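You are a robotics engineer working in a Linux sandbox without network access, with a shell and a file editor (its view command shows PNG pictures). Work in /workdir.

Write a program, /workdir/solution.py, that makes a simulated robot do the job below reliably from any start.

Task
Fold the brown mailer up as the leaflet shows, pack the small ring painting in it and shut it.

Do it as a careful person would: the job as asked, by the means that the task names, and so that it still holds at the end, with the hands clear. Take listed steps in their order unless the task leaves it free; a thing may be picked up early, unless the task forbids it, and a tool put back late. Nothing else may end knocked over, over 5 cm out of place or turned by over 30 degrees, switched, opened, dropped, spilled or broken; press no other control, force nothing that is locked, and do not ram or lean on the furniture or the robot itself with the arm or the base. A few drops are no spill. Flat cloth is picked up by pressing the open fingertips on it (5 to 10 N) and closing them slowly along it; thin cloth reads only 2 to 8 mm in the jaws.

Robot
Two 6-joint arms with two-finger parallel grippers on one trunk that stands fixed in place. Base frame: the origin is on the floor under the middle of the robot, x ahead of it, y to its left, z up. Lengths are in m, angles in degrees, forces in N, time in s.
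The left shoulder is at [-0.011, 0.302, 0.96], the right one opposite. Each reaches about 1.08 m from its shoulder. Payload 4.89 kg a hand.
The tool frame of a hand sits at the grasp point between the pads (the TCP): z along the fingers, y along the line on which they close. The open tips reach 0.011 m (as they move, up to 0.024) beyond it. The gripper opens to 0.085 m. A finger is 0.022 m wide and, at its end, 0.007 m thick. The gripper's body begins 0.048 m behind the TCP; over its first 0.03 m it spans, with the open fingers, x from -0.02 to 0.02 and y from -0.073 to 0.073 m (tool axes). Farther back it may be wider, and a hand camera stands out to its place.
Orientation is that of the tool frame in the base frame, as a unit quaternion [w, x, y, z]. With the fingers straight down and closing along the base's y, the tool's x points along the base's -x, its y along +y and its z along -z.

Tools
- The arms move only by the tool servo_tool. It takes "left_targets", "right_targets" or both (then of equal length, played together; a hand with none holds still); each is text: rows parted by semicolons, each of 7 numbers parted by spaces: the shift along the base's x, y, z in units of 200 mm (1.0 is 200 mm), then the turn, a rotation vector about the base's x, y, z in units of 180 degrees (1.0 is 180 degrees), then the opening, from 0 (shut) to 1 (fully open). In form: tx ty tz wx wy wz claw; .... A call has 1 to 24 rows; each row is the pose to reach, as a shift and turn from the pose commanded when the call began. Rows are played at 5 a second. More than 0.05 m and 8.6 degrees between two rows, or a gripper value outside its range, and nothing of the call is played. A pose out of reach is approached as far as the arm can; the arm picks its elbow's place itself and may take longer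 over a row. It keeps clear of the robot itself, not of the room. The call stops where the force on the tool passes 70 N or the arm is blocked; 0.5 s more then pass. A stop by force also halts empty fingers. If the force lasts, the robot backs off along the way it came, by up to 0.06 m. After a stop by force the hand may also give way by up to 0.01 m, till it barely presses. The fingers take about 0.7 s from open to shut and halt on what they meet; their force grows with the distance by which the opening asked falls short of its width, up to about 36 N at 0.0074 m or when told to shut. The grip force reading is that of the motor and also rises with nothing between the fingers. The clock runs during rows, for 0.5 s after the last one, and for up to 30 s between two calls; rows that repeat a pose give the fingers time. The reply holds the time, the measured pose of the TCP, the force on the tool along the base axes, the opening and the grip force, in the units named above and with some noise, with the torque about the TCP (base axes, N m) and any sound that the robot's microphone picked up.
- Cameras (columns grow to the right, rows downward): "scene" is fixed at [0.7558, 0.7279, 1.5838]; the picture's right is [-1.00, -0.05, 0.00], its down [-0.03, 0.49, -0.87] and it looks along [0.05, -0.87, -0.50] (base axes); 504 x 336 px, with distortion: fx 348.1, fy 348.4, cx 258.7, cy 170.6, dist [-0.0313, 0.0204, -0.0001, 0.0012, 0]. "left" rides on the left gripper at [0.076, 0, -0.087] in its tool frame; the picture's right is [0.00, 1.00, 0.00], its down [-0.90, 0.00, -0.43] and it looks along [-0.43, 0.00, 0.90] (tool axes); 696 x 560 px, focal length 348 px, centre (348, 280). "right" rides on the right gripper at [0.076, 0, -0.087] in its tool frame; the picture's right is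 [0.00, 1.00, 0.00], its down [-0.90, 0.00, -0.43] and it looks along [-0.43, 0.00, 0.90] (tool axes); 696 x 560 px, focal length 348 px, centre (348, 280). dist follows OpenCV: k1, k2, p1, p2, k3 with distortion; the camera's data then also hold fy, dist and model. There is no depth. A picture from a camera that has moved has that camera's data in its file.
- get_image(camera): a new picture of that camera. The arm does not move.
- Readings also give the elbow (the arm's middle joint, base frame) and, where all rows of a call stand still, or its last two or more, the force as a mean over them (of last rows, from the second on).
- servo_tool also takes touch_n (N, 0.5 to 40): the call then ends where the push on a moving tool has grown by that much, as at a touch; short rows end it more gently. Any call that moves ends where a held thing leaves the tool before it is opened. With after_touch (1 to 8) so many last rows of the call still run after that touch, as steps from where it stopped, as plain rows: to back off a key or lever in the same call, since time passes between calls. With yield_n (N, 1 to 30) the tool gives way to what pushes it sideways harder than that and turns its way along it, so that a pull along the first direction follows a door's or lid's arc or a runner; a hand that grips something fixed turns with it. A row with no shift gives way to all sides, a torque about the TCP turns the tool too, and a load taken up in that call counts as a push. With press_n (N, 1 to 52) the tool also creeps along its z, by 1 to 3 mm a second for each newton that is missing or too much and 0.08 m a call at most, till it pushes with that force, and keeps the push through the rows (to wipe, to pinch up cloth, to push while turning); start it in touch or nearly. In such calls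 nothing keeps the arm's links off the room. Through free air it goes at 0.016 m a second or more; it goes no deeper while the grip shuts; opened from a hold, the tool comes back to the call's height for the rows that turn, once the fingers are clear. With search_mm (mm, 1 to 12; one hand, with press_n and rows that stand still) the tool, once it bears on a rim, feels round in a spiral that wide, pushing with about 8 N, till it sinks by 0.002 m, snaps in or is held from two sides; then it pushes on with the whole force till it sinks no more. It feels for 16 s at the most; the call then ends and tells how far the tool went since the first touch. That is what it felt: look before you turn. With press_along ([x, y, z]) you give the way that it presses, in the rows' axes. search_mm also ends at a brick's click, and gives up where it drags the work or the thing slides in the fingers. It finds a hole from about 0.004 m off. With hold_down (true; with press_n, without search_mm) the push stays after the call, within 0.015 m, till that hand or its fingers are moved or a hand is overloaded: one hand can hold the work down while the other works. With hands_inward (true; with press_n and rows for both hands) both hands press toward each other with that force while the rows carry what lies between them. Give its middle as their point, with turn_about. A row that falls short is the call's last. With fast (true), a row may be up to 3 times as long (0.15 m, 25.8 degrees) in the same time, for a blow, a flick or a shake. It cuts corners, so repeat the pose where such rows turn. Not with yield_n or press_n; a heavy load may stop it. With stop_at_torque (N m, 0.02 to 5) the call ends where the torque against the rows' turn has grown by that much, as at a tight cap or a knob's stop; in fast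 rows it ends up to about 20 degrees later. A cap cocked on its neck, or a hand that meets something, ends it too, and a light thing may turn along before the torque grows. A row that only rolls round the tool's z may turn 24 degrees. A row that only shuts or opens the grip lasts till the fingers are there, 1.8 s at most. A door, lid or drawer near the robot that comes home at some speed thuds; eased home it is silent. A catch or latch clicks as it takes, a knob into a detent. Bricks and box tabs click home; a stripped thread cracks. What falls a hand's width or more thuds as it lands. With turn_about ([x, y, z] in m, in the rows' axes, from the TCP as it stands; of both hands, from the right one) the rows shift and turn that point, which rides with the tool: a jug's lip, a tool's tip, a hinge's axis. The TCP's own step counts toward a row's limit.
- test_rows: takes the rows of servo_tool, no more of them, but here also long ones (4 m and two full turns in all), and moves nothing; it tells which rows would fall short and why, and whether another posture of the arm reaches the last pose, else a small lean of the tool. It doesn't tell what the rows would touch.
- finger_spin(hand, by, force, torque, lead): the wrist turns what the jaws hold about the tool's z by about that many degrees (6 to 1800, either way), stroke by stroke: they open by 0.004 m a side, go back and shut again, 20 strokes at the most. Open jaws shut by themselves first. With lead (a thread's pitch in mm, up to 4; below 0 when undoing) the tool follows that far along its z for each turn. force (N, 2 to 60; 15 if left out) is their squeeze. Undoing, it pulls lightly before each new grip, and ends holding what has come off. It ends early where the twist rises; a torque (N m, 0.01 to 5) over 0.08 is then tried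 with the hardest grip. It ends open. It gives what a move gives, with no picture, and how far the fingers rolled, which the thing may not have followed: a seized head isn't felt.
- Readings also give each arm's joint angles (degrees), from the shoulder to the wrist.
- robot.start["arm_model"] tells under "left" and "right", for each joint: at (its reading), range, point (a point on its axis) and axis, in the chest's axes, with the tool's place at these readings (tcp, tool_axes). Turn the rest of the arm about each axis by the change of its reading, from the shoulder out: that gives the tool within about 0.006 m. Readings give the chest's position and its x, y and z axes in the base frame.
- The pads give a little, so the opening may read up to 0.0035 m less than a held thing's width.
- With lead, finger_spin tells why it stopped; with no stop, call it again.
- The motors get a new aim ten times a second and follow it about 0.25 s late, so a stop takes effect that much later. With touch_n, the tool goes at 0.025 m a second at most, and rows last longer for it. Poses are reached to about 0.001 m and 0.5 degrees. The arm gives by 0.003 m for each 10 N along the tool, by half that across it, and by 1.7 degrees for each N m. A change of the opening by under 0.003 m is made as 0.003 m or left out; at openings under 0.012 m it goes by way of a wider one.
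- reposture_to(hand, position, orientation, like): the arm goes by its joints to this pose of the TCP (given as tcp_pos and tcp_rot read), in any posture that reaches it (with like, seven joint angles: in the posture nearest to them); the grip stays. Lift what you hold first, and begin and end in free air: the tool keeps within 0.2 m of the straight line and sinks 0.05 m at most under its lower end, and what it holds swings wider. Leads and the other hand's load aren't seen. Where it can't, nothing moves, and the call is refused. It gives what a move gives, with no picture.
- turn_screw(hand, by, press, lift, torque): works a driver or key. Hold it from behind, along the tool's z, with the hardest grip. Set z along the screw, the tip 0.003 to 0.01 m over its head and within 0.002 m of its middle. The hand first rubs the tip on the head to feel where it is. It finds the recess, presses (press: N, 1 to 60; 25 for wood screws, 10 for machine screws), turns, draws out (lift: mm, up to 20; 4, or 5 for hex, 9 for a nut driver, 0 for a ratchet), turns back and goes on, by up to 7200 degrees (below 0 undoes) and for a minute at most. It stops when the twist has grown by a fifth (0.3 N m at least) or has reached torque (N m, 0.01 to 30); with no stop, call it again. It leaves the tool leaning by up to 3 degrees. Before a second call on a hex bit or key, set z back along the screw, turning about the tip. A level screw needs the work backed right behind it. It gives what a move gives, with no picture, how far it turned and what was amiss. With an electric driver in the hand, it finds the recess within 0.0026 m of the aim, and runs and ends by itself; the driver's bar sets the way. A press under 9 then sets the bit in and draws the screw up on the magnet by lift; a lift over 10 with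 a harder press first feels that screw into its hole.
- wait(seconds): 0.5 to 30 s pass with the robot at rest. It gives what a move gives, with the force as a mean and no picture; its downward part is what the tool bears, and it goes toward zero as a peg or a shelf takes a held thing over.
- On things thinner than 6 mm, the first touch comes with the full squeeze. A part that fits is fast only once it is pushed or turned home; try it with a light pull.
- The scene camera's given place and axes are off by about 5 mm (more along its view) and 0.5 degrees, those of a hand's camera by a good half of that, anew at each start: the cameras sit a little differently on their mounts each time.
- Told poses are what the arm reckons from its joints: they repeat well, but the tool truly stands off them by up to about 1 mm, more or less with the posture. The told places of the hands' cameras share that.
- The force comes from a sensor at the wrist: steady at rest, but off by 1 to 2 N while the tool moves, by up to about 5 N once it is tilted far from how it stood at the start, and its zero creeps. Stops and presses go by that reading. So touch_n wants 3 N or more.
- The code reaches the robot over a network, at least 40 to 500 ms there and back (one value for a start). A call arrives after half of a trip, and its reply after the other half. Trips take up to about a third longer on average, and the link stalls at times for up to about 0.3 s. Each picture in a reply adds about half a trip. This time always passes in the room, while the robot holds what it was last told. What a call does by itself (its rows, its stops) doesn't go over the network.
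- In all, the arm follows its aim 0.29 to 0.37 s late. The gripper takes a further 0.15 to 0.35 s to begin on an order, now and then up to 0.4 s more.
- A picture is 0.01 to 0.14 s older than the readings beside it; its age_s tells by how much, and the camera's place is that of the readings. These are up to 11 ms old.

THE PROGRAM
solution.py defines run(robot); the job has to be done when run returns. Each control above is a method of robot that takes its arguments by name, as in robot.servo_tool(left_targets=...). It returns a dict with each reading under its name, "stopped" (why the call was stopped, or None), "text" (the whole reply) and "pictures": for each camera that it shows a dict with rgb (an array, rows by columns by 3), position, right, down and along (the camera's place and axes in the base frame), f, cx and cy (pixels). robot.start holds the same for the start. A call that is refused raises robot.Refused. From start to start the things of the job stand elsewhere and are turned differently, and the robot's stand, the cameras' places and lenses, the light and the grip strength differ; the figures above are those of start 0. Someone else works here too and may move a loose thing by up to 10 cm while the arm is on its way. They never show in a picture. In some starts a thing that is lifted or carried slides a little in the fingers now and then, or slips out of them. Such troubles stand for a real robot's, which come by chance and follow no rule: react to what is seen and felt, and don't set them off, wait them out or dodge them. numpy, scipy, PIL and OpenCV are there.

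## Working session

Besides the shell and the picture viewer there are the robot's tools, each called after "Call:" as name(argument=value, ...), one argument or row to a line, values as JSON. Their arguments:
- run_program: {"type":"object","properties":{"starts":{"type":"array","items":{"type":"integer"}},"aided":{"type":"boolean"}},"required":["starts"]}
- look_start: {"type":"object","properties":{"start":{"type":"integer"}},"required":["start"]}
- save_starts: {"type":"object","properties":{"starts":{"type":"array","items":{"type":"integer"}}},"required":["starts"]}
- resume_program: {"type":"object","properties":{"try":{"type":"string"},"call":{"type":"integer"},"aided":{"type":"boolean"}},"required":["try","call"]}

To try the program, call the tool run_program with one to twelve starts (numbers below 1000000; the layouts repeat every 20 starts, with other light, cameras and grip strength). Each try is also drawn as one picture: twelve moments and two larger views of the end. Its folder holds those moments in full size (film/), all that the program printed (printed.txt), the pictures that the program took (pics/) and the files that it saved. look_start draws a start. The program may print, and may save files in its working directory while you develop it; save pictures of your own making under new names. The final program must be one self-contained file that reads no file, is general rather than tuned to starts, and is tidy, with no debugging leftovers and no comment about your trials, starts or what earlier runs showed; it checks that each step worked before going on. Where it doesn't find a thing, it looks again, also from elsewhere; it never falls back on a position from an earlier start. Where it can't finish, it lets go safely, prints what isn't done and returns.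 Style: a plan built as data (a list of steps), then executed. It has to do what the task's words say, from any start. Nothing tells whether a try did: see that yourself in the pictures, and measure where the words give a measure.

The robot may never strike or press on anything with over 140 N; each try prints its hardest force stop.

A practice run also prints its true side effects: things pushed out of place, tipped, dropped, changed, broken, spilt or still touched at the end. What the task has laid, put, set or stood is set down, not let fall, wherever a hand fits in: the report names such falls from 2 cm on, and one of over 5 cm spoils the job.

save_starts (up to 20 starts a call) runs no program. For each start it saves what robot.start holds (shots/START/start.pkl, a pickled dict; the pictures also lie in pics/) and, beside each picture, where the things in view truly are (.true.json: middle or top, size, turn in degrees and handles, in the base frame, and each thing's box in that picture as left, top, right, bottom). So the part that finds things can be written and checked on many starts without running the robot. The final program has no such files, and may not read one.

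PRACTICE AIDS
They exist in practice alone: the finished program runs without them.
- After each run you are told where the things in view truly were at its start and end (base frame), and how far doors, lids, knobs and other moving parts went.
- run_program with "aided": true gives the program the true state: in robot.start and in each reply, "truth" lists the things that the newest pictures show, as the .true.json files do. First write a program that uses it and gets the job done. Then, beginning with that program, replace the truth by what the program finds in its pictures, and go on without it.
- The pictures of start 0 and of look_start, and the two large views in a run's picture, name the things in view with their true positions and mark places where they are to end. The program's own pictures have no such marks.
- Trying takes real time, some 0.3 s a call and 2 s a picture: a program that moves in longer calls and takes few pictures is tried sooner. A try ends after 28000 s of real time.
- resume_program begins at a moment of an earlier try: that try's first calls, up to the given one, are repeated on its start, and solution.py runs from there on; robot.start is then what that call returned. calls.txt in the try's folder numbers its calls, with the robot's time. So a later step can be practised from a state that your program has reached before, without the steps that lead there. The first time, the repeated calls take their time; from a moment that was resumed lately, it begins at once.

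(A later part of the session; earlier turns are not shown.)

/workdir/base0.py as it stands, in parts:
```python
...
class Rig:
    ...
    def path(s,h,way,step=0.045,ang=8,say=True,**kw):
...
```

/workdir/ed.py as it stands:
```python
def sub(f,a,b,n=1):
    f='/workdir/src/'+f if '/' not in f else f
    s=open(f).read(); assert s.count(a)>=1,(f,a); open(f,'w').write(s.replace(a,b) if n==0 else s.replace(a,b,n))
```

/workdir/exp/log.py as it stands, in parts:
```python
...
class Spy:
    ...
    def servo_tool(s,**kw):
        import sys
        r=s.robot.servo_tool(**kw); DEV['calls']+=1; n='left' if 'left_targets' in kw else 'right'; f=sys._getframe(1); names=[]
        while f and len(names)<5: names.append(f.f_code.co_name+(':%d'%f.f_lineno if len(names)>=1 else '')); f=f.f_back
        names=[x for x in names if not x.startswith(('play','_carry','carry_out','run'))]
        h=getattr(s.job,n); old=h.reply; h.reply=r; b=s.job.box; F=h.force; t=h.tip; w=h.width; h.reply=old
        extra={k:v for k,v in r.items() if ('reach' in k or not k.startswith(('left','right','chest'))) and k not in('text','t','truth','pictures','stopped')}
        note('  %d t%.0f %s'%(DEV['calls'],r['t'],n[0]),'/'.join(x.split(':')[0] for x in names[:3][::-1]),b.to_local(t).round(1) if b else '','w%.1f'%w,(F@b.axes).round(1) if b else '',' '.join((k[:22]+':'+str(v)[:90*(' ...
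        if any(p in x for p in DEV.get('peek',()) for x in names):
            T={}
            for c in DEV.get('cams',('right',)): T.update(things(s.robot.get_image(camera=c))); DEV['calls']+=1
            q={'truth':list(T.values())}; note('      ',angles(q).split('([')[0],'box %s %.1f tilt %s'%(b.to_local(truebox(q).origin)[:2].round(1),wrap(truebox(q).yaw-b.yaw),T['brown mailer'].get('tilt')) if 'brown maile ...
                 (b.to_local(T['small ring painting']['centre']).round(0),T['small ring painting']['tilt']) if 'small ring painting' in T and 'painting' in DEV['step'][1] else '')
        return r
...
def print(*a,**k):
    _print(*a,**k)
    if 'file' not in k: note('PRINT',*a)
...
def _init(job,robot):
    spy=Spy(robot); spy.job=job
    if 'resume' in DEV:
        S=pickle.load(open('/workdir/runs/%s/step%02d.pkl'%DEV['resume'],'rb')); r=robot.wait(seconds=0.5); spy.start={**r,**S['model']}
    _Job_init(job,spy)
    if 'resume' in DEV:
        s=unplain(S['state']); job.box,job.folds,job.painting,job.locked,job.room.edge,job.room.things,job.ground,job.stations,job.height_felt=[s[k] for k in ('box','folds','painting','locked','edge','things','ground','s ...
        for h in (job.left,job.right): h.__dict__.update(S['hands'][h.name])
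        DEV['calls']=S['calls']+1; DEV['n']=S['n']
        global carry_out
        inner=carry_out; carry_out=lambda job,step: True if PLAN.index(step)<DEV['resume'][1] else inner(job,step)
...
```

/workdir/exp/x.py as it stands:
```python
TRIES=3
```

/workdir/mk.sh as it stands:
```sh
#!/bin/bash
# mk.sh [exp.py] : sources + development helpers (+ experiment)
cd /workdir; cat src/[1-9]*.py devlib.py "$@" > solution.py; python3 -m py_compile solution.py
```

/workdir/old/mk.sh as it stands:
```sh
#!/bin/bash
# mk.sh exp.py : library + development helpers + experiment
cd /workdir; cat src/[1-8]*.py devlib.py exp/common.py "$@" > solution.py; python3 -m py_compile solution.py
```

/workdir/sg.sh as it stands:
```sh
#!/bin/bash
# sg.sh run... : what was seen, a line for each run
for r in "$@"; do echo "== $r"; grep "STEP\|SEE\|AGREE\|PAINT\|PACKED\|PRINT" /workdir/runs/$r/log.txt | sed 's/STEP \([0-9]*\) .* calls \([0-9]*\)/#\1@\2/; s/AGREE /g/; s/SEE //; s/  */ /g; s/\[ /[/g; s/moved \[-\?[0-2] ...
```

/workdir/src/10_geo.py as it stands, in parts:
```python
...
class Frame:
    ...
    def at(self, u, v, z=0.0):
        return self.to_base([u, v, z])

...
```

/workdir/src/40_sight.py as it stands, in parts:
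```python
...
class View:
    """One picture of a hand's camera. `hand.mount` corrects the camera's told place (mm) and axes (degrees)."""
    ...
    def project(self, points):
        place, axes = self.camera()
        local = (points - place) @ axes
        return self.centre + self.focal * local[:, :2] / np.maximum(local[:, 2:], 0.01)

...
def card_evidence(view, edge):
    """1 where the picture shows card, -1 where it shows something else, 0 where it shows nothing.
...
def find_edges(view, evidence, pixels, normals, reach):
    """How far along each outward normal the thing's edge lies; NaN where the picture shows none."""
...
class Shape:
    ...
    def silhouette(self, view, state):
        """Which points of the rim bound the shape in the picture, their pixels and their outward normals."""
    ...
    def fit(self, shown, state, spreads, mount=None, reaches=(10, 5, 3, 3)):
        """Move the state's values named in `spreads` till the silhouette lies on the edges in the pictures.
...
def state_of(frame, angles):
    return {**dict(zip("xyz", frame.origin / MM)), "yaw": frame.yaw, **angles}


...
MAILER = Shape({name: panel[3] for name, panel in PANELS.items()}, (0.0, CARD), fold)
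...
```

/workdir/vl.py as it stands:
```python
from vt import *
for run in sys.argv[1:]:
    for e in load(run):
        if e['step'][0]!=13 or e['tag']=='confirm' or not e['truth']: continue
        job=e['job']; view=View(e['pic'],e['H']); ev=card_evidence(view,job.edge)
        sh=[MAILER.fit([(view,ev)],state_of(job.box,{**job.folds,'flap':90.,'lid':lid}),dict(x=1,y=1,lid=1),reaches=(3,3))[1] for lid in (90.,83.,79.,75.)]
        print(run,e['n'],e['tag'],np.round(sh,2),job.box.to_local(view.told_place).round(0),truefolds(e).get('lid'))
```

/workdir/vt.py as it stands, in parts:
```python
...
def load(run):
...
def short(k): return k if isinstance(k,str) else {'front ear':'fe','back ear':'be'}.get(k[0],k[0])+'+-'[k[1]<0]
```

```bash
cd /workdir && grep -l " lean:" runs/*/log.txt | tr '\n' ' '; grep -rhio "[a-z ]*forearm[^\"]\{0,160\}" runs/090_start6/calls.txt runs/090_start6/printed.txt | head -2; head -c 600 runs/090_start6/calls.txt; ls runs/090_start6 | grep -v "^p0\|^step"; sed -i 's/k\[:22\]/k[:50]/' exp/log.py; sed -i "s/and k not in('text','t','truth','pictures','stopped')}\n        note/XX/" exp/log.py; python3 - <<'E'
import sys; sys.path.insert(0,'/workdir')
from ed import sub
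sub('/workdir/exp/log.py',"and k not in('text','t','truth','pictures','stopped')}","and k not in('text','t','truth','pictures','stopped') and not k.startswith(('hardest','stops so'))}")
E
./mk.sh exp/log.py exp/x.py
```

```text
runs/084_start10/log.txt runs/090_start3/log.txt runs/090_start6/log.txt 1 3.9 s servo_tool
2 4.0 s get_image
3 7.3 s servo_tool
4 7.4 s get_image
5 10.5 s servo_tool
6 10.6 s get_image
7 12.8 s servo_tool
8 12.8 s get_image
9 18.9 s servo_tool
10 19.0 s get_image
11 20.2 s servo_tool
12 23.4 s servo_tool
13 24.9 s servo_tool
14 26.8 s servo_tool
15 31.9 s servo_tool
16 33.1 s servo_tool
17 34.2 s servo_tool
18 35.6 s servo_tool
19 37.7 s servo_tool
20 37.8 s get_image
21 42.8 s servo_tool
22 45.3 s servo_tool
23 46.6 s servo_tool
24 46.7 s get_image
25 50.7 s servo_tool
26 52.6 s servo_tool
27 55.7 s servo_tool
28 57.4 s servo_tool
29 58.5 s servo_tool
30 61.2 s scalls.txt
film
film.png
log.txt
pics
printed.txt
solution.py
```

Call:
run_program(
  starts=[23,26,30,24,34,35],
  aided=true,
)

```text
start 23: the program ran to its end; ended at 679 s after 297 calls; force stops 0; side effects: none; picture: runs/091_start23/film.png
truly, at the start (base frame, m): brown mailer middle [0.665, -0.326, 0.913], turned -149.0 degrees; small ring painting middle [0.948, -0.052, 0.967], turned 179.0 degrees; brown mailer inside top [0.667, -0.33, 0.914], turned -149.0 degrees; brown mailer right front ear middle [0.52, -0.312, 0.913], turned to -0.0 degrees (shut 90.0, open 0.0); brown mailer right inner wall middle [0.511, -0.418, 0.913], turned to 0.0 degrees (shut 90.0, open 0.0); brown mailer right wall top middle [0.536, -0.403, 0.913], turned to -0.0 degrees (shut 90.0, open 0.0); brown mailer right outer wall middle [0.562, -0.388, 0.913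], turned to -0.0 degrees (shut 90.0, open 0.0); brown mailer right back ear middle [0.609, -0.461, 0.913], turned to -0.0 degrees (shut 90.0, open 0.0); brown mailer front wall middle [0.62, -0.251, 0.913], turned to -0.0 degrees (shut 90.0, open 0.0); brown mailer left front ear middle [0.721, -0.192, 0.913], turned to -0.0 degrees (shut 90.0, open 0.0); brown mailer back wall middle [0.71, -0.402, 0.913], turned to -0.1 degrees (shut 90.0, open 0.0); brown mailer right lid wing middle [0.668, -0.53, 0.913], turned to 0.0 degrees (shut 90.0, open 0.0)
truly, at the end (base frame, m): brown mailer middle [0.552, -0.361, 0.912], turned -74.0 degrees; small ring painting middle [0.563, -0.358, 0.922], turned -74.0 degrees; brown mailer left wall top middle [0.527, -0.274, 0.965], turned to 93.5 degrees (shut 90.0, open 0.0); brown mailer left outer wall middle [0.526, -0.271, 0.939], turned to 89.5 degrees (shut 90.0, open 0.0); brown mailer left inner wall middle [0.528, -0.278, 0.939], turned to 85.8 degrees (shut 90.0, open 0.0); brown mailer left lid wing middle [0.528, -0.282, 0.944], turned to 88.8 degrees (shut 90.0, open 0.0); brown mailer left back ear middle [0.559, -0.265, 0.937], turned to 89.5 degrees (shut 90.0, open 0.0); brown mailer front wall middle [0.493, -0.378, 0.939], turned to 89.1 degrees (shut 90.0, open 0.0); brown mailer lid middle [0.552, -0.361, 0.963], turned to 90.9 degrees (shut 90.0, open 0.0); brown mailer back wall middle [0.61, -0.344, 0.939], turned to 91.3 degrees (shut 90.0, open 0.0); brown mailer right wall top middle [0.577, -0.447, 0.965], turned to 94.2 degrees (shut 90.0, open 0.0); brown mailer right front ear middle [0.544, -0.457, 0.938], turned to 89.5 degrees (shut 90.0, open 0.0); brown mailer right inner wall middle [0.576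, -0.444, 0.939], turned to 85.0 degrees (shut 90.0, open 0.0); brown mailer right outer wall middle [0.578, -0.451, 0.939], turned to 89.5 degrees (shut 90.0, open 0.0); side cupboard drawer middle [0.6, -0.513, 0.753], slid to 0.0 (shut 0.0, open 0.4)
truly, parts that move: brown mailer right front ear turns from 90 (shut) to 0 (open) degrees: -0 at the start, -8.7 to 139.8 on the way, 89.5 at the end; brown mailer right inner wall turns from 90 (shut) to 0 (open) degrees: 0 at the start, -0.7 to 108.1 on the way, 85 at the end; brown mailer right wall top turns from 90 (shut) to 0 (open) degrees: -0 at the start, -1 to 99.4 on the way, 94.2 at the end; brown mailer right outer wall turns from 90 (shut) to 0 (open) degrees: -0 at the start, -2.8 to 90.5 on the way, 89.5 at the end; brown mailer right back ear turns from 90 (shut) to 0 (open) degrees: -0 at the start, -9.6 to 140.6 on the way, 89.6 at the end; brown mailer front wall turns from 90 (shut) to 0 (open) degrees: -0 at the start, -0 to 141.6 on the way, 89.1 at the end; brown mailer left front ear turns from 90 (shut) to 0 (open) degrees: -0 at the start, -11.3 to 140.2 on the way, 89.5 at the end; brown mailer back wall turns from 90 (shut) to 0 (open) degrees: -0.1 at the start, -0.1 to 142 on the way, 91.3 at the end
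The mailer is folded, packed and shut.

start 26: the program ran to its end; ended at 744 s after 312 calls; force stops 0; side effects: none; picture: runs/091_start26/film.png
truly, at the start (base frame, m): brown mailer middle [0.777, -0.322, 0.913], turned -84.0 degrees; small ring painting middle [0.979, -0.019, 0.967], turned 51.0 degrees; brown mailer inside top [0.781, -0.322, 0.914], turned -84.0 degrees; brown mailer front wall middle [0.69, -0.332, 0.913], turned to -0.0 degrees (shut 90.0, open 0.0); brown mailer right front ear middle [0.704, -0.449, 0.913], turned to -0.0 degrees (shut 90.0, open 0.0); brown mailer left front ear middle [0.678, -0.216, 0.913], turned to -0.0 degrees (shut 90.0, open 0.0); grey wiping cloth middle [0.518, -0.657, 0.912], its own corners [[0.312, -0.673, 0.912], [0.526, -0.857, 0.912], [0.714, -0.644, 0.912], [0.5, -0.461, 0.912]], 100% lying open; brown mailer right outer wall middle [0.791, -0.442, 0.913], turned to -0.0 degrees (shut 90.0, open 0.0); brown mailer left outer wall middle [0.764, -0.203, 0.913], turned to -0.0 degrees (shut 90.0, open 0.0); brown mailer right wall top middle [0.794, -0.471, 0.913], turned to -0.0 degrees (shut 90.0, open 0.0); brown mailer left wall top middle [0.76, -0.174, 0.913], turned to -0.0 degrees (shut 90.0, open 0.0); brown mailer right inner wall middle [0.797, -0.501, 0.913], turned to 0.0 degrees (shut 90.0, open 0.0); brown mailer left inner wall middle [0.757, -0.144, 0.913], turned to 0.0 degrees (shut 90.0, open 0.0)
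truly, at the end (base frame, m): brown mailer left wall top middle [0.589, -0.203, 0.965], turned to 93.9 degrees (shut 90.0, open 0.0); brown mailer left outer wall middle [0.587, -0.2, 0.939], turned to 89.5 degrees (shut 90.0, open 0.0); brown mailer left lid wing middle [0.592, -0.21, 0.944], turned to 88.8 degrees (shut 90.0, open 0.0); brown mailer left inner wall middle [0.591, -0.206, 0.939], turned to 85.4 degrees (shut 90.0, open 0.0); brown mailer front wall middle [0.58, -0.312, 0.939], turned to 89.2 degrees (shut 90.0, open 0.0); brown mailer lid middle [0.634, -0.281, 0.963], turned to 90.8 degrees (shut 90.0, open 0.0); brown mailer back wall middle [0.687, -0.251, 0.939], turned to 91.2 degrees (shut 90.0, open 0.0); brown mailer right wall top middle [0.679, -0.359, 0.965], turned to 92.5 degrees (shut 90.0, open 0.0); brown mailer right inner wall middle [0.677, -0.356, 0.939], turned to 86.7 degrees (shut 90.0, open 0.0); brown mailer right outer wall middle [0.681, -0.362, 0.939], turned to 89.5 degrees (shut 90.0, open 0.0); side cupboard drawer middle [0.706, -0.407, 0.753], slid to 0.0 (shut 0.0, open 0.4); picture holder middle [0.978, -0.02, 0.928], turned 72.0 degrees
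truly, parts that move: brown mailer front wall turns from 90 (shut) to 0 (open) degrees: -0 at the start, -0.5 to 140.9 on the way, 89.2 at the end; brown mailer right front ear turns from 90 (shut) to 0 (open) degrees: -0 at the start, -6.9 to 141.8 on the way, 89.5 at the end; brown mailer left front ear turns from 90 (shut) to 0 (open) degrees: -0 at the start, -9.7 to 142.8 on the way, 89.5 at the end; brown mailer right outer wall turns from 90 (shut) to 0 (open) degrees: -0 at the start, -4 to 90.5 on the way, 89.5 at the end; brown mailer left outer wall turns from 90 (shut) to 0 (open) degrees: -0 at the start, -2.1 to 90.5 on the way, 89.5 at the end; brown mailer right wall top turns from 90 (shut) to 0 (open) degrees: -0 at the start, -1.1 to 99.6 on the way, 92.5 at the end; brown mailer left wall top turns from 90 (shut) to 0 (open) degrees: -0 at the start, -0 to 99.5 on the way, 93.9 at the end; brown mailer right inner wall turns from 90 (shut) to 0 (open) degrees: 0 at the start, -0.7 to 109.2 on the way, 86.7 at the end
The mailer is folded, packed and shut.

start 30: the program ran to its end; ended at 472 s after 189 calls; force stops 0; side effects: none; picture: runs/091_start30/film.png
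truly, at the start (base frame, m): brown mailer middle [0.827, -0.442, 0.913], turned 135.0 degrees; small ring painting middle [1.006, -0.042, 0.967], turned -121.0 degrees; brown mailer inside top [0.824, -0.445, 0.914], turned 135.0 degrees; brown mailer right lid wing middle [0.631, -0.496, 0.913], turned to 0.0 degrees (shut 90.0, open 0.0); brown mailer right back ear middle [0.683, -0.421, 0.913], turned to -0.0 degrees (shut 90.0, open 0.0); brown mailer right inner wall middle [0.7, -0.316, 0.913], turned to 0.0 degrees (shut 90.0, open 0.0); brown mailer right wall top middle [0.721, -0.337, 0.913], turned to -0.0 degrees (shut 90.0, open 0.0)
truly, at the end (base frame, m): brown mailer middle [0.688, -0.3, 0.912], turned -44.0 degrees; small ring painting middle [1.006, -0.042, 0.967], turned -121.0 degrees; brown mailer inside top [0.69, -0.297, 0.914], turned -44.0 degrees; brown mailer left wall top middle [0.598, -0.212, 0.958], turned to 44.0 degrees (shut 90.0, open 0.0); brown mailer left inner wall middle [0.616, -0.229, 0.969], turned to 67.1 degrees (shut 90.0, open 0.0); brown mailer left outer wall middle [0.609, -0.223, 0.933], turned to 51.7 degrees (shut 90.0, open 0.0); brown mailer left lid wing middle [0.674, -0.169, 1.025], turned to 0.0 degrees (shut 90.0, open 0.0); brown mailer left back ear middle [0.648, -0.205, 0.942], turned to 80.7 degrees (shut 90.0, open 0.0); brown mailer tuck flap middle [0.758, -0.228, 1.104], turned to 0.0 degrees (shut 90.0, open 0.0); brown mailer lid middle [0.746, -0.24, 1.023], turned to -1.0 degrees (shut 90.0, open 0.0); brown mailer front wall middle [0.642, -0.346, 0.938], turned to 81.3 degrees (shut 90.0, open 0.0); brown mailer back wall middle [0.734, -0.252, 0.939], turned to 79.2 degrees (shut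 90.0, open 0.0); brown mailer right lid wing middle [0.819, -0.311, 1.025], turned to 0.0 degrees (shut 90.0, open 0.0); brown mailer right front ear middle [0.728, -0.393, 0.942], turned to 81.2 degrees (shut 90.0, open 0.0); brown mailer right back ear middle [0.782, -0.337, 0.942], turned to 82.9 degrees (shut 90.0, open 0.0); brown mailer right outer wall middle [0.773, -0.384, 0.913], turned to 0.1 degrees (shut 90.0, open 0.0)
truly, parts that move: brown mailer right lid wing turns from 90 (shut) to 0 (open) degrees: 0 at the start, 0 to 0 on the way, 0 at the end; brown mailer right back ear turns from 90 (shut) to 0 (open) degrees: -0 at the start, -6.5 to 142 on the way, 82.9 at the end; brown mailer right inner wall turns from 90 (shut) to 0 (open) degrees: 0 at the start, -1 to 0 on the way, -0.1 at the end; brown mailer right wall top turns from 90 (shut) to 0 (open) degrees: -0 at the start, -1.4 to 0.1 on the way, 0.1 at the end; brown mailer back wall turns from 90 (shut) to 0 (open) degrees: -0.1 at the start, -0.1 to 140.2 on the way, 79.2 at the end; brown mailer lid turns from 90 (shut) to 0 (open) degrees: 0 at the start, -1.5 to 0.2 on the way, -1 at the end; brown mailer left lid wing turns from 90 (shut) to 0 (open) degrees: 0 at the start, 0 to 0.1 on the way, 0 at the end; brown mailer left back ear turns from 90 (shut) to 0 (open) degrees: -0 at the start, -8.9 to 139.5 on the way, 80.7 at the end
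roll the first side wall over and lock it: it has not worked
roll the first side wall over and lock it: the right hand's fingers did not find what they were to hold
roll the first side wall over and lock it: it has not worked
Not done: roll the first side wall over and lock it; roll the other side wall over and lock it; stand the painting in the box; lay the painting flat; fold one wing of the lid in; fold the other wing in; fold the flap; shut the lid

start 24: the program ran to its end; ended at 681 s after 317 calls; force stops 0; side effects: none; picture: runs/091_start24/film.png
truly, at the start (base frame, m): brown mailer middle [0.773, -0.383, 0.913], turned -46.0 degrees; small ring painting middle [0.978, -0.018, 0.967], turned 58.0 degrees; brown mailer inside top [0.776, -0.38, 0.914], turned -46.0 degrees; brown mailer left front ear middle [0.629, -0.358, 0.913], turned to -0.0 degrees (shut 90.0, open 0.0); grey wiping cloth middle [0.448, -0.728, 0.912], its own corners [[0.241, -0.744, 0.912], [0.455, -0.927, 0.912], [0.643, -0.715, 0.912], [0.43, -0.532, 0.912]], 100% lying open; brown mailer front wall middle [0.71, -0.444, 0.913], turned to -0.0 degrees (shut 90.0, open 0.0); brown mailer left inner wall middle [0.649, -0.254, 0.913], turned to 0.0 degrees (shut 90.0, open 0.0); brown mailer left wall top middle [0.669, -0.275, 0.913], turned to -0.0 degrees (shut 90.0, open 0.0); brown mailer left outer wall middle [0.69, -0.296, 0.913], turned to -0.0 degrees (shut 90.0, open 0.0)
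truly, at the end (base frame, m): brown mailer middle [0.636, -0.273, 0.912], turned -60.0 degrees; brown mailer inside top [0.639, -0.271, 0.914], turned -60.0 degrees; brown mailer left wall top middle [0.591, -0.194, 0.965], turned to 93.6 degrees (shut 90.0, open 0.0); brown mailer left front ear middle [0.561, -0.212, 0.938], turned to 89.5 degrees (shut 90.0, open 0.0); brown mailer left outer wall middle [0.59, -0.192, 0.939], turned to 89.5 degrees (shut 90.0, open 0.0); brown mailer left lid wing middle [0.594, -0.202, 0.944], turned to 88.8 degrees (shut 90.0, open 0.0); brown mailer left inner wall middle [0.593, -0.198, 0.939], turned to 85.6 degrees (shut 90.0, open 0.0); brown mailer front wall middle [0.582, -0.303, 0.939], turned to 89.1 degrees (shut 90.0, open 0.0); brown mailer tuck flap middle [0.585, -0.302, 0.938], turned to 88.7 degrees (shut 90.0, open 0.0); brown mailer lid middle [0.636, -0.273, 0.963], turned to 90.9 degrees (shut 90.0, open 0.0); brown mailer back wall middle [0.689, -0.243, 0.939], turned to 91.3 degrees (shut 90.0, open 0.0); brown mailer right wall top middle [0.681, -0.351, 0.966], turned to 90.3 degrees (shut 90.0, open 0.0); brown mailer right inner wall middle [0.679, -0.348, 0.939], turned to 89.0 degrees (shut 90.0, open 0.0); brown mailer right outer wall middle [0.682, -0.354, 0.939], turned to 89.5 degrees (shut 90.0, open 0.0); picture holder middle [0.976, -0.017, 0.928], turned 73.0 degrees; side cupboard drawer middle [0.635, -0.478, 0.753], slid to 0.0 (shut 0.0, open 0.4)
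truly, parts that move: brown mailer left front ear turns from 90 (shut) to 0 (open) degrees: -0 at the start, -9 to 140.9 on the way, 89.5 at the end; brown mailer front wall turns from 90 (shut) to 0 (open) degrees: -0 at the start, -0.3 to 140.6 on the way, 89.1 at the end; brown mailer left inner wall turns from 90 (shut) to 0 (open) degrees: 0 at the start, 0 to 108.7 on the way, 85.6 at the end; brown mailer left wall top turns from 90 (shut) to 0 (open) degrees: -0 at the start, -0 to 99.4 on the way, 93.6 at the end; brown mailer left outer wall turns from 90 (shut) to 0 (open) degrees: -0 at the start, -1.8 to 90.5 on the way, 89.5 at the end; brown mailer back wall turns from 90 (shut) to 0 (open) degrees: -0.1 at the start, -0.3 to 141.5 on the way, 91.3 at the end; brown mailer right outer wall turns from 90 (shut) to 0 (open) degrees: -0 at the start, -4.2 to 90.5 on the way, 89.5 at the end; brown mailer left back ear turns from 90 (shut) to 0 (open) degrees: -0 at the start, -11.6 to 137.8 on the way, 89.5 at the end
The mailer is folded, packed and shut.

start 34: the program ran to its end; ended at 691 s after 326 calls; force stops 0; side effects: none; picture: runs/091_start34/film.png
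truly, at the start (base frame, m): brown mailer middle [0.695, -0.321, 0.912], turned -137.0 degrees; small ring painting middle [0.951, -0.121, 0.967], turned 147.0 degrees; brown mailer inside top [0.698, -0.323, 0.914], turned -137.0 degrees; brown mailer right inner wall middle [0.563, -0.442, 0.912], turned to 0.0 degrees (shut 90.0, open 0.0); brown mailer right front ear middle [0.551, -0.336, 0.912], turned to -0.0 degrees (shut 90.0, open 0.0); brown mailer right wall top middle [0.585, -0.422, 0.912], turned to 0.0 degrees (shut 90.0, open 0.0); brown mailer right outer wall middle [0.607, -0.402, 0.912], turned to 0.0 degrees (shut 90.0, open 0.0); brown mailer right back ear middle [0.668, -0.464, 0.912], turned to 0.0 degrees (shut 90.0, open 0.0); brown mailer front wall middle [0.636, -0.256, 0.912], turned to 0.0 degrees (shut 90.0, open 0.0); brown mailer back wall middle [0.755, -0.386, 0.912], turned to -0.0 degrees (shut 90.0, open 0.0); brown mailer right lid wing middle [0.74, -0.519, 0.912], turned to 0.0 degrees (shut 90.0, open 0.0); brown mailer left front ear middle [0.723, -0.177, 0.912], turned to -0.0 degrees (shut 90.0, open 0.0); brown mailer lid middle [0.813, -0.449, 0.912], turned to -0.0 degrees (shut 90.0, open 0.0); brown mailer left outer wall middle [0.784, -0.239, 0.912], turned to 0.0 degrees (shut 90.0, open 0.0)
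truly, at the end (base frame, m): brown mailer middle [0.555, -0.354, 0.912], turned -73.0 degrees; brown mailer inside top [0.559, -0.353, 0.914], turned -73.0 degrees; brown mailer left wall top middle [0.529, -0.268, 0.965], turned to 93.1 degrees (shut 90.0, open 0.0); brown mailer left front ear middle [0.496, -0.278, 0.938], turned to 89.5 degrees (shut 90.0, open 0.0); brown mailer left outer wall middle [0.528, -0.265, 0.939], turned to 89.5 degrees (shut 90.0, open 0.0); brown mailer left inner wall middle [0.53, -0.272, 0.939], turned to 86.2 degrees (shut 90.0, open 0.0); brown mailer left lid wing middle [0.531, -0.276, 0.944], turned to 88.8 degrees (shut 90.0, open 0.0); brown mailer front wall middle [0.496, -0.372, 0.939], turned to 89.1 degrees (shut 90.0, open 0.0); brown mailer lid middle [0.555, -0.354, 0.963], turned to 90.9 degrees (shut 90.0, open 0.0); brown mailer back wall middle [0.613, -0.337, 0.939], turned to 91.3 degrees (shut 90.0, open 0.0); brown mailer right lid wing middle [0.578, -0.433, 0.944], turned to 88.8 degrees (shut 90.0, open 0.0); brown mailer right wall top middle [0.581, -0.441, 0.965], turned to 92.4 degrees (shut 90.0, open 0.0); brown mailer right front ear middle [0.548, -0.451, 0.938], turned to 89.5 degrees (shut 90.0, open 0.0); brown mailer right inner wall middle [0.58, -0.437, 0.939], turned to 86.8 degrees (shut 90.0, open 0.0); brown mailer right outer wall middle [0.582, -0.444, 0.939], turned to 89.5 degrees (shut 90.0, open 0.0); brown mailer right back ear middle [0.614, -0.431, 0.937], turned to 89.5 degrees (shut 90.0, open 0.0)
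truly, parts that move: brown mailer right inner wall turns from 90 (shut) to 0 (open) degrees: 0 at the start, -0.6 to 108.5 on the way, 86.8 at the end; brown mailer right front ear turns from 90 (shut) to 0 (open) degrees: -0 at the start, -8.2 to 140.4 on the way, 89.5 at the end; brown mailer right wall top turns from 90 (shut) to 0 (open) degrees: 0 at the start, -0.9 to 99.4 on the way, 92.4 at the end; brown mailer right outer wall turns from 90 (shut) to 0 (open) degrees: 0 at the start, -2.9 to 90.5 on the way, 89.5 at the end; brown mailer right back ear turns from 90 (shut) to 0 (open) degrees: 0 at the start, -8.7 to 142.1 on the way, 89.5 at the end; brown mailer front wall turns from 90 (shut) to 0 (open) degrees: 0 at the start, -0.2 to 141.5 on the way, 89.1 at the end; brown mailer back wall turns from 90 (shut) to 0 (open) degrees: -0 at the start, -0 to 141.7 on the way, 91.3 at the end; brown mailer right lid wing turns from 90 (shut) to 0 (open) degrees: 0 at the start, 0 to 140.4 on the way, 88.8 at the end
shut the lid: it has not worked
shut the lid: it has not worked
shut the lid: it has not worked
Not done: shut the lid

start 35: the program ran to its end; ended at 639 s after 298 calls; force stops 0; side effects: none; picture: runs/091_start35/film.png
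truly, at the start (base frame, m): brown mailer middle [0.702, -0.347, 0.913], turned 145.0 degrees; small ring painting middle [0.953, -0.108, 0.967], turned 22.0 degrees; brown mailer inside top [0.699, -0.35, 0.914], turned 145.0 degrees; brown mailer right lid wing middle [0.517, -0.432, 0.913], turned to -0.0 degrees (shut 90.0, open 0.0); brown mailer right back ear middle [0.556, -0.35, 0.913], turned to -0.0 degrees (shut 90.0, open 0.0); brown mailer right inner wall middle [0.555, -0.243, 0.913], turned to 0.0 degrees (shut 90.0, open 0.0); brown mailer right front ear middle [0.656, -0.208, 0.913], turned to -0.0 degrees (shut 90.0, open 0.0); brown mailer right wall top middle [0.579, -0.26, 0.913], turned to -0.0 degrees (shut 90.0, open 0.0); brown mailer lid middle [0.601, -0.489, 0.913], turned to 0.0 degrees (shut 90.0, open 0.0); brown mailer right outer wall middle [0.604, -0.277, 0.913], turned to -0.1 degrees (shut 90.0, open 0.0); brown mailer tuck flap middle [0.554, -0.557, 0.913], turned to 0.0 degrees (shut 90.0, open 0.0); brown mailer back wall middle [0.651, -0.419, 0.913], turned to -0.1 degrees (shut 90.0, open 0.0); brown mailer left lid wing middle [0.683, -0.549, 0.913], turned to -0.0 degrees (shut 90.0, open 0.0); brown mailer left back ear middle [0.747, -0.485, 0.913], turned to -0.0 degrees (shut 90.0, open 0.0)
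truly, at the end (base frame, m): brown mailer middle [0.576, -0.33, 0.912], turned -73.0 degrees; small ring painting middle [0.587, -0.328, 0.922], turned 106.0 degrees; brown mailer inside top [0.58, -0.328, 0.914], turned -73.0 degrees; brown mailer left wall top middle [0.55, -0.243, 0.965], turned to 93.4 degrees (shut 90.0, open 0.0); brown mailer left outer wall middle [0.549, -0.24, 0.939], turned to 89.5 degrees (shut 90.0, open 0.0); brown mailer left lid wing middle [0.552, -0.251, 0.944], turned to 88.8 degrees (shut 90.0, open 0.0); brown mailer left inner wall middle [0.551, -0.247, 0.939], turned to 85.9 degrees (shut 90.0, open 0.0); brown mailer left back ear middle [0.582, -0.233, 0.937], turned to 89.5 degrees (shut 90.0, open 0.0); brown mailer lid middle [0.576, -0.329, 0.963], turned to 90.8 degrees (shut 90.0, open 0.0); brown mailer front wall middle [0.517, -0.347, 0.939], turned to 89.1 degrees (shut 90.0, open 0.0); brown mailer back wall middle [0.634, -0.312, 0.939], turned to 91.4 degrees (shut 90.0, open 0.0); brown mailer right lid wing middle [0.599, -0.409, 0.944], turned to 88.8 degrees (shut 90.0, open 0.0); brown mailer right wall top middle [0.602, -0.416, 0.965], turned to 92.9 degrees (shut 90.0, open 0.0); brown mailer right front ear middle [0.569, -0.426, 0.938], turned to 89.5 degrees (shut 90.0, open 0.0); brown mailer right inner wall middle [0.601, -0.412, 0.939], turned to 86.3 degrees (shut 90.0, open 0.0); brown mailer right outer wall middle [0.603, -0.419, 0.939], turned to 89.5 degrees (shut 90.0, open 0.0)
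truly, parts that move: brown mailer right lid wing turns from 90 (shut) to 0 (open) degrees: -0 at the start, -0 to 139.9 on the way, 88.8 at the end; brown mailer right back ear turns from 90 (shut) to 0 (open) degrees: -0 at the start, -11.4 to 142.7 on the way, 89.5 at the end; brown mailer right inner wall turns from 90 (shut) to 0 (open) degrees: 0 at the start, -0.7 to 108.2 on the way, 86.3 at the end; brown mailer right front ear turns from 90 (shut) to 0 (open) degrees: -0 at the start, -6.7 to 138.6 on the way, 89.5 at the end; brown mailer right wall top turns from 90 (shut) to 0 (open) degrees: -0 at the start, -1 to 99.4 on the way, 92.9 at the end; brown mailer lid turns from 90 (shut) to 0 (open) degrees: 0 at the start, -11.2 to 90.8 on the way, 90.8 at the end; brown mailer right outer wall turns from 90 (shut) to 0 (open) degrees: -0.1 at the start, -3.2 to 90.5 on the way, 89.5 at the end; brown mailer tuck flap turns from 90 (shut) to 0 (open) degrees: 0 at the start, -0.6 to 126.7 on the way, 88.7 at the end
stand the painting in the box: the painting is no longer where it was
The mailer is folded, packed and shut.
```

```bash
cd /workdir; ./sg.sh 091_start30 | cut -c1-1500; sed -n '/STEP 6/,$p' runs/091_start30/log.txt | grep -v "view_of" | sed 's/  */ /g; s/\[ /[/g; s/roll_side\///' | cut -c1-150 | head -32; echo ---- good; sed -n '/STEP 6/,/STEP 7/p' runs/091_start23/log.txt | grep -v "view_of" | sed 's/  */ /g; s/\[ /[/g; s/roll_side\///' | cut -c1-110 | sed -n '5,26p'; grep -A3 "STEP 8" runs/091_start35/log.txt | head -1; grep "AGREE\|PAINT" runs/091_start35/log.txt | tr '\n' ' ' | cut -c1-600; grep -n "confirm" runs/091_start35/log.txt | sed -n '12,16p'; ./py vl.py 091_start23 091_start26 091_start24 091_start34 091_start35 | grep lid_down
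```

```text
== 091_start30
#0@0 PAINT 35% lean 90 heel -16 err [-57.5 36.6 5.2] y-6.8 tilt 90#1@8 g100% 91% err [-0.3 0.3 -0.3] y0.3 moved [-12. -3.] y0 #2@20 g98% 87% err [-0. 0.3 -0.3] y0.1 g96% 90% err [-0.2 0.1 -0.3] y0.0 moved [-3. -2.] y2 front 80/81#3@42 g98% 87% err [-0.7 0.5 -0.3] y0.4 back 79/79 front 80/80#4@53 g95% 84% err [-0.5 0.7 -0.3] y0.3 fe+ 78/81 be+ 77/83 front 77/78 back 75/75#5@74 g76% 92% err [0.2 -0.5 -0.3] y-0.0 front 77/77 back 70/70 fe+ 80/81 be+ 78/82 g72% 87% err [0.5 -0.3 -0.3] y-0.0 fe- 80/83 be- 80/81 front 78/77 back 73/73 fe+ 81/81 be+ 79/82#6@107 g96% 91% err [0.5 -0.6 -0.3] y0.1 outer- 91/90 top- 91/70 inner- 91/106 fe- 91/90 be- 91/90 front 90/90 back 87/88 fe+ 81/81 be+ 79/83PRINT roll the first side wall over and lock it: it has not worked 94% err [0.6 -0.4 -0.3] y0.0 outer- 91/90 top- 91/70 inner- 91/106 fe- 91/90 be- 91/90 front 90/90 back 87/88 fe+ 81/81 be+ 79/83PRINT roll the first side wall over and lock it: the right hand's fingers did not find what they were to hold 91% err [0.9 -0.8 -0.3] y0.0 outer- 91/52 top- 91/52 inner- 91/62 fe- 91/83 be- 91/81 front 101/81 back 79/80 fe+ 81/81 be+ 79/83 87% err [0.6 -1.2 -0.3] y0.1 outer- 50/52 top- 91/44 inner- 91/67 fe- 91/83 be- 91/81 front 83/81 back 78/79 fe+ 82/81 be+ 79/83PRINT roll the first side wall over and lock it: it has not workedPRINT Not done: roll the first side wall over and lock it; roll the other side wall over and lock it; stand the painting in the box; lay the painting flat; fold one wing of th
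STEP 6 roll the first side wall over and lock it calls 107
 108 t281 r hold_walls/travel [90.1 -32. 77.9] w46.1 [-2.1 0.1 1.3] 
 109 t286 l hold_walls/travel [-96.5 -0.9 99.8] w85.1 [-0.1 0.6 0.1] 
 110 t287 r hold_walls/close_in/travel [89.8 -32. 77.7] w46.1 [-2. -0.3 1.5] 
 pic 18 confirm 
 AGREE 96%
 112 t292 r close_in/approach/touch [89.8 6.9 14.1] w46.1 [-1.7 -0.9 1.5] 
 113 t294 l hold_walls/approach/touch [-96.8 -0.8 66. ] w85.1 [-0.1 0.5 0.4] 
 114 t296 l hold_walls/move [-95.3 -0.8 56.1] w85.8 [-0.4 -0.1 2.8] 
 115 t298 l hold_walls/move [-95.3 -0.6 53.2] w77.1 [-0.8 0.1 4.6] 
 116 t299 l hold_walls/move [-94.3 -0.7 50.4] w66.6 [-0.7 0.3 4.4] 
 117 t301 l hold_walls/move [-93. -1.1 49. ] w57.0 [-1.5 -0.1 6.3] 
 118 t304 r hold_walls/shut_on/grip [89.7 8.5 11.5] w3.2 [-2.7 -0.6 1.5] 
 119 t307 l hold_walls/move [-92.9 -1.5 107.3] w59.2 [-0.1 0.3 -0.5] 
 120 t312 l travel [-229.3 -8.6 15.4] w0.0 [2.5 -0.8 0.4] 
 121 t314 l travel [-229.4 -8.6 -19.7] w0.0 [3. -1.2 0.8] 
 122 t319 l move [-96.8 -9. 64. ] w48.0 [0.5 -1.3 -0.5] 
 123 t321 l move [-97.7 -8.8 71.2] w65.9 [0.4 -1.6 -0.7] 
 124 t324 l move [-71.8 -8.5 52.1] w54.1 [0.9 -0.6 1.2] 
 125 t326 l move [-71.9 -8.6 39.2] w45.1 [1.1 0.6 2.5] 
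 126 t328 l move [-71.7 -8.7 18. ] w45.1 [0.5 0.5 2.3] 
 127 t332 l move [-89.6 -8.5 12.7] w14.4 [4.1 1.9 3.6] 
 128 t334 l grip [-89.2 -8.4 13.5] w29.4 [0.6 0.7 -0. ] 
 129 t337 l move [-85.8 -8.8 65.9] w0.0 [0. 0.4 -0.2] 
 130 t338 l touch [-86.1 -8.8 57.6] w0.0 [-0.6 0.5 1. ] stopped in row 1 (left hand): 
 131 t341 l press [-86.2 -8.6 56.6] w0.0 [-0.7 0.3 17.3] 
 132 t342 l rise/move [-85.2 -8.8 75.5] w0.0 [0.3 0.7 -0.2] 
 133 t344 l move [-231.5 -7.6 99.7] w0.0 [1.3 -0.8 -0.5] 
 134 t346 r let_go/grip [89.9 8.3 11.9] w30.1 [-2.2 -0.3 1.3] 
 135 t348 r let_go/move [89.1 -39.1 88.6] w30.1 [-2.1 -0.6 0.8] 
 pic 19 look 
 SEE 91% err [0.5 -0.6 -0.3] y0.1 moved [1. -1.] y0 outer- 91/90 top- 91/70 inner- 91/106 fe- 91/90 be- 91/90 front 90/90 back 87/88 fe+ 81/81 be+ 79/
---- good
 pic 20 confirm 
 AGREE 96%
 120 t282 r close_in/approach/touch [90.3 7.2 14.3] w46.3 [-0.9 1.1 2.4] 
 121 t284 l hold_walls/approach/touch [-97.6 -0.2 66.4] w85.3 [0.2 -0.4 0.1] 
 122 t285 l hold_walls/move [-96.5 0.3 56.2] w85.5 [0. -0.7 2.6] 
 123 t286 l hold_walls/move [-95.5 -0.2 54. ] w76.7 [-0.3 -0.4 4.3] 
 124 t288 l hold_walls/move [-94.8 -0.3 50.7] w64.5 [0.2 -0.4 4.4] 
 125 t290 l hold_walls/move [-93.5 0.3 49.5] w58.5 [-1. -1.3 4.8] 
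 126 t292 r hold_walls/shut_on/grip [90.2 8.5 12.1] w3.1 [-1.6 1.6 2.2] 
 127 t293 l hold_walls/move [-93.6 0.1 107. ] w58.5 [0.8 0. -1. ] 
 128 t299 l travel [-230.1 -7.8 -20.2] w0.0 [-4.3 -2.5 1.5] 
 129 t300 l travel [-230.1 -7.8 -20.2] w0.0 [-4.3 -2.5 1.6] 
 130 t305 l move [-97.8 -8.7 63.4] w48.4 [-6.9 -2.6 0.1] 
 131 t306 l move [-98.7 -8.3 71.1] w66.8 [-7.4 -2.8 0.7] 
 132 t309 l move [-72.5 -8.1 51.9] w52.0 [-2.2 -1.3 1.9] 
 133 t311 l move [-72.1 -8. 39.3] w45.2 [-0.4 -0.3 3. ] 
 134 t313 l move [-71.6 -8.1 17.8] w45.2 [1.6 -0.6 1.7] 
 135 t316 l move [-91. -7.9 12.1] w9.1 [4. 0.2 3.1] 
 136 t319 l grip [-90.7 -7.7 13. ] w30.4 [1. -0.1 0. ] 
 137 t321 l move [-86.4 -8. 66.3] w0.0 [0.1 -0.6 -0.2] 
 138 t322 l touch [-86.1 -7.8 56.5] w0.0 [1. -0.4 1.5] heard:click, click stopped in row 1 (left hand): 
 139 t324 l press [-86. -8. 54.4] w0.0 [0.8 0.1 16.8] 
STEP 8 stand the painting in the box calls 174
  PAINT 34% lean 90 heel 0 err [-277.8 -652.3   -6.6] y36.6 tilt 90   AGREE 100%   AGREE 99%   AGREE 98%   AGREE 98%   AGREE 96%   AGREE 31%   AGREE 68%   AGREE 97%   AGREE 72%   AGREE 89%   AGREE 96%   PAINT 38% lean 90 heel 0 err [ -31.5 -184.    -0.3] y-43.3 tilt 90   AGREE 0%   PAINT 35% lean 90 heel 0 err [-1.2  0.1 -0.3] y-0.1 tilt 90   AGREE 99%   AGREE 78%   AGREE 61%   AGREE 85%   AGREE 91%   AGREE 97% 
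223: pic 28 confirm 
255: pic 33 confirm 
276: pic 35 confirm 
293: pic 37 confirm 
311: pic 39 confirm 
091_start23 43 lid_down [0.65 0.44 0.36 0.28] [-180.  181.  335.] 90.9
091_start26 45 lid_down [0.55 0.34 0.31 0.24] [-181.  180.  334.] 90.8
091_start24 47 lid_down [0.69 0.43 0.39 0.35] [-180.  181.  334.] 90.9
091_start34 43 lid_down [0.62 0.73 0.49 0.41] [-180.  181.  335.] 90.8
091_start34 45 lid_down [0.59 0.71 0.51 0.42] [-180.  181.  335.] 90.8
091_start34 47 lid_down [0.59 0.74 0.49 0.42] [-180.  182.  335.] 90.9
091_start34 49 lid_down [0.63 0.73 0.51 0.42] [-180.  181.  336.] 90.9
091_start34 51 lid_down [0.64 0.71 0.48 0.39] [-181.  182.  334.] 90.9
091_start35 44 lid_down [0.62 0.4  0.37 0.28] [-180.  181.  335.] 90.8
```

```bash
cd /workdir && grep -n "pic [0-9]* \(survey\|look_for\|<listc\)\|PAINT" runs/091_start35/log.txt | cut -c1-90; cat vp.py; cat > vl2.py <<'E'
from vt import *
rows=[]
for a in sys.argv[1:]:
    run,n=a.split(':')
    for e in load(run):
        if e['n']!=int(n): continue
        job=e['job']; view=View(e['pic'],e['H']); ev=card_evidence(view,job.edge); ims=[]
        c=view.project(job.box.at(0,0,40)[None])[0].astype(int); x0,y0=max(0,c[0]-130),max(0,c[1]-100)
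        for lid,im in ((90.,np.clip(e['pic']['rgb']*1.3,0,255).astype(np.uint8)),(83.,np.dstack([(127+127*ev).astype(np.uint8)]*3))):
            st,sh=MAILER.fit([(view,ev)],state_of(job.box,{**job.folds,'flap':90.,'lid':lid}),dict(x=1,y=1,lid=1),reaches=(3,3)); print(lid,round(st['lid'],1),round(sh,2),{short(k):round(v) for k,v in job.folds.items()})
            ch,px,nn=MAILER.silhouette(view,st); off=find_edges(view,ev,px,nn,3)
            im=cv2.resize(im[y0:y0+200,x0:x0+260],None,fx=2,fy=2,interpolation=cv2.INTER_CUBIC)
            for p,o in zip(px,off): cv2.circle(im,tuple((2*(p-[x0,y0])+.5).astype(int)),1,(0,255,0) if abs(o)<1.5 else (255,0,0),-1)
            ims.append(im)
        rows.append(np.hstack(ims))
cv2.imwrite('v/p.png',np.vstack(rows)[...,::-1])
E
./py vl2.py 091_start34:43 091_start26:45 | cut -c1-250
```

```text
3: pic 0 survey 
5: pic 1 survey 
7: pic 2 survey 
9: pic 3 survey 
10:  PAINT 34% lean 90 heel 0 err [-277.8 -652.3   -6.6] y36.6 tilt 90
218: pic 26 look_for_painting 
220: pic 27 look_for_painting 
221:  PAINT 38% lean 90 heel 0 err [ -31.5 -184.    -0.3] y-43.3 tilt 90
234: pic 30 look_for_painting 
236: pic 31 look_for_painting 
237:  PAINT 35% lean 90 heel 0 err [-1.2  0.1 -0.3] y-0.1 tilt 90
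from vt import *
def err(st,e):
    if st is None: return None
    p=things(e)['small ring painting']; m,A=painting_pose(st); f=Frame(p['centre'],p['yaw'])
    return '%s y%.1f l%.0f/%d h%.1f'%(f.to_local(m).round(1),wrap(2*(st['yaw']-p['yaw']))/2,st['lean'],p['tilt'],st['heel'])
if __name__=='__main__':
  for run in sys.argv[1:]:
    es=load(run)
    groups=[[e for e in es if e['tag'] in('<listcomp>','survey') and e['step'][0]==0]]
    lp=[e for e in es if e['tag']=='look_for_painting']; groups+=[lp[i:i+2] for i in range(0,len(lp)-1,2)]
    for g in groups:
        if not g: continue
        later=[e for e in es if e['n']>g[-1]['n']] or [g[-1]]
        vs=[View(e['pic'],e['H']) for e in g]
        for e in g: e['H'].mount=later[0]['mount']
        edge=later[0]['job'].edge; e=[e for e in g if 'small ring painting' in things(e)][-1]
        if 1:
            t=time.time(); st,sh=find_painting(vs,edge); print(run[4:],g[0]['n'],'%.2f'%sh,err(st,e),'%.0fs'%(time.time()-t),end=' | ')
    for e in es:
        if e['tag']=='look' and e['step'][0] in (7,8,9) and e['last'] and 'brown mailer' in things(e):
            st=find_packed(View(e['pic'],e['H']),truebox(e)); print('   packed',e['step'][0],err(st,e) if st else None,end=';')
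    print()
90.0 91.1 0.62 {'front': 90, 'back': 90, 'lid': 89, 'flap': 91, 'fe+': 90, 'be+': 90, 'outer+': 90, 'top+': 90, 'inner+': 90, 'wing+': 81, 'fe-': 90, 'be-': 90, 'outer-': 90, 'top-': 90, 'inner-': 90, 'wing-': 84}
83.0 84.9 0.73 {'front': 90, 'back': 90, 'lid': 89, 'flap': 91, 'fe+': 90, 'be+': 90, 'outer+': 90, 'top+': 90, 'inner+': 90, 'wing+': 81, 'fe-': 90, 'be-': 90, 'outer-': 90, 'top-': 90, 'inner-': 90, 'wing-': 84}
90.0 91.1 0.55 {'front': 90, 'back': 90, 'lid': 90, 'flap': 90, 'fe+': 90, 'be+': 90, 'outer+': 90, 'top+': 90, 'inner+': 90, 'wing+': 83, 'fe-': 90, 'be-': 90, 'outer-': 90, 'top-': 90, 'inner-': 90, 'wing-': 84}
83.0 84.3 0.34 {'front': 90, 'back': 90, 'lid': 90, 'flap': 90, 'fe+': 90, 'be+': 90, 'outer+': 90, 'top+': 90, 'inner+': 90, 'wing+': 83, 'fe-': 90, 'be-': 90, 'outer-': 90, 'top-': 90, 'inner-': 90, 'wing-': 84}
```

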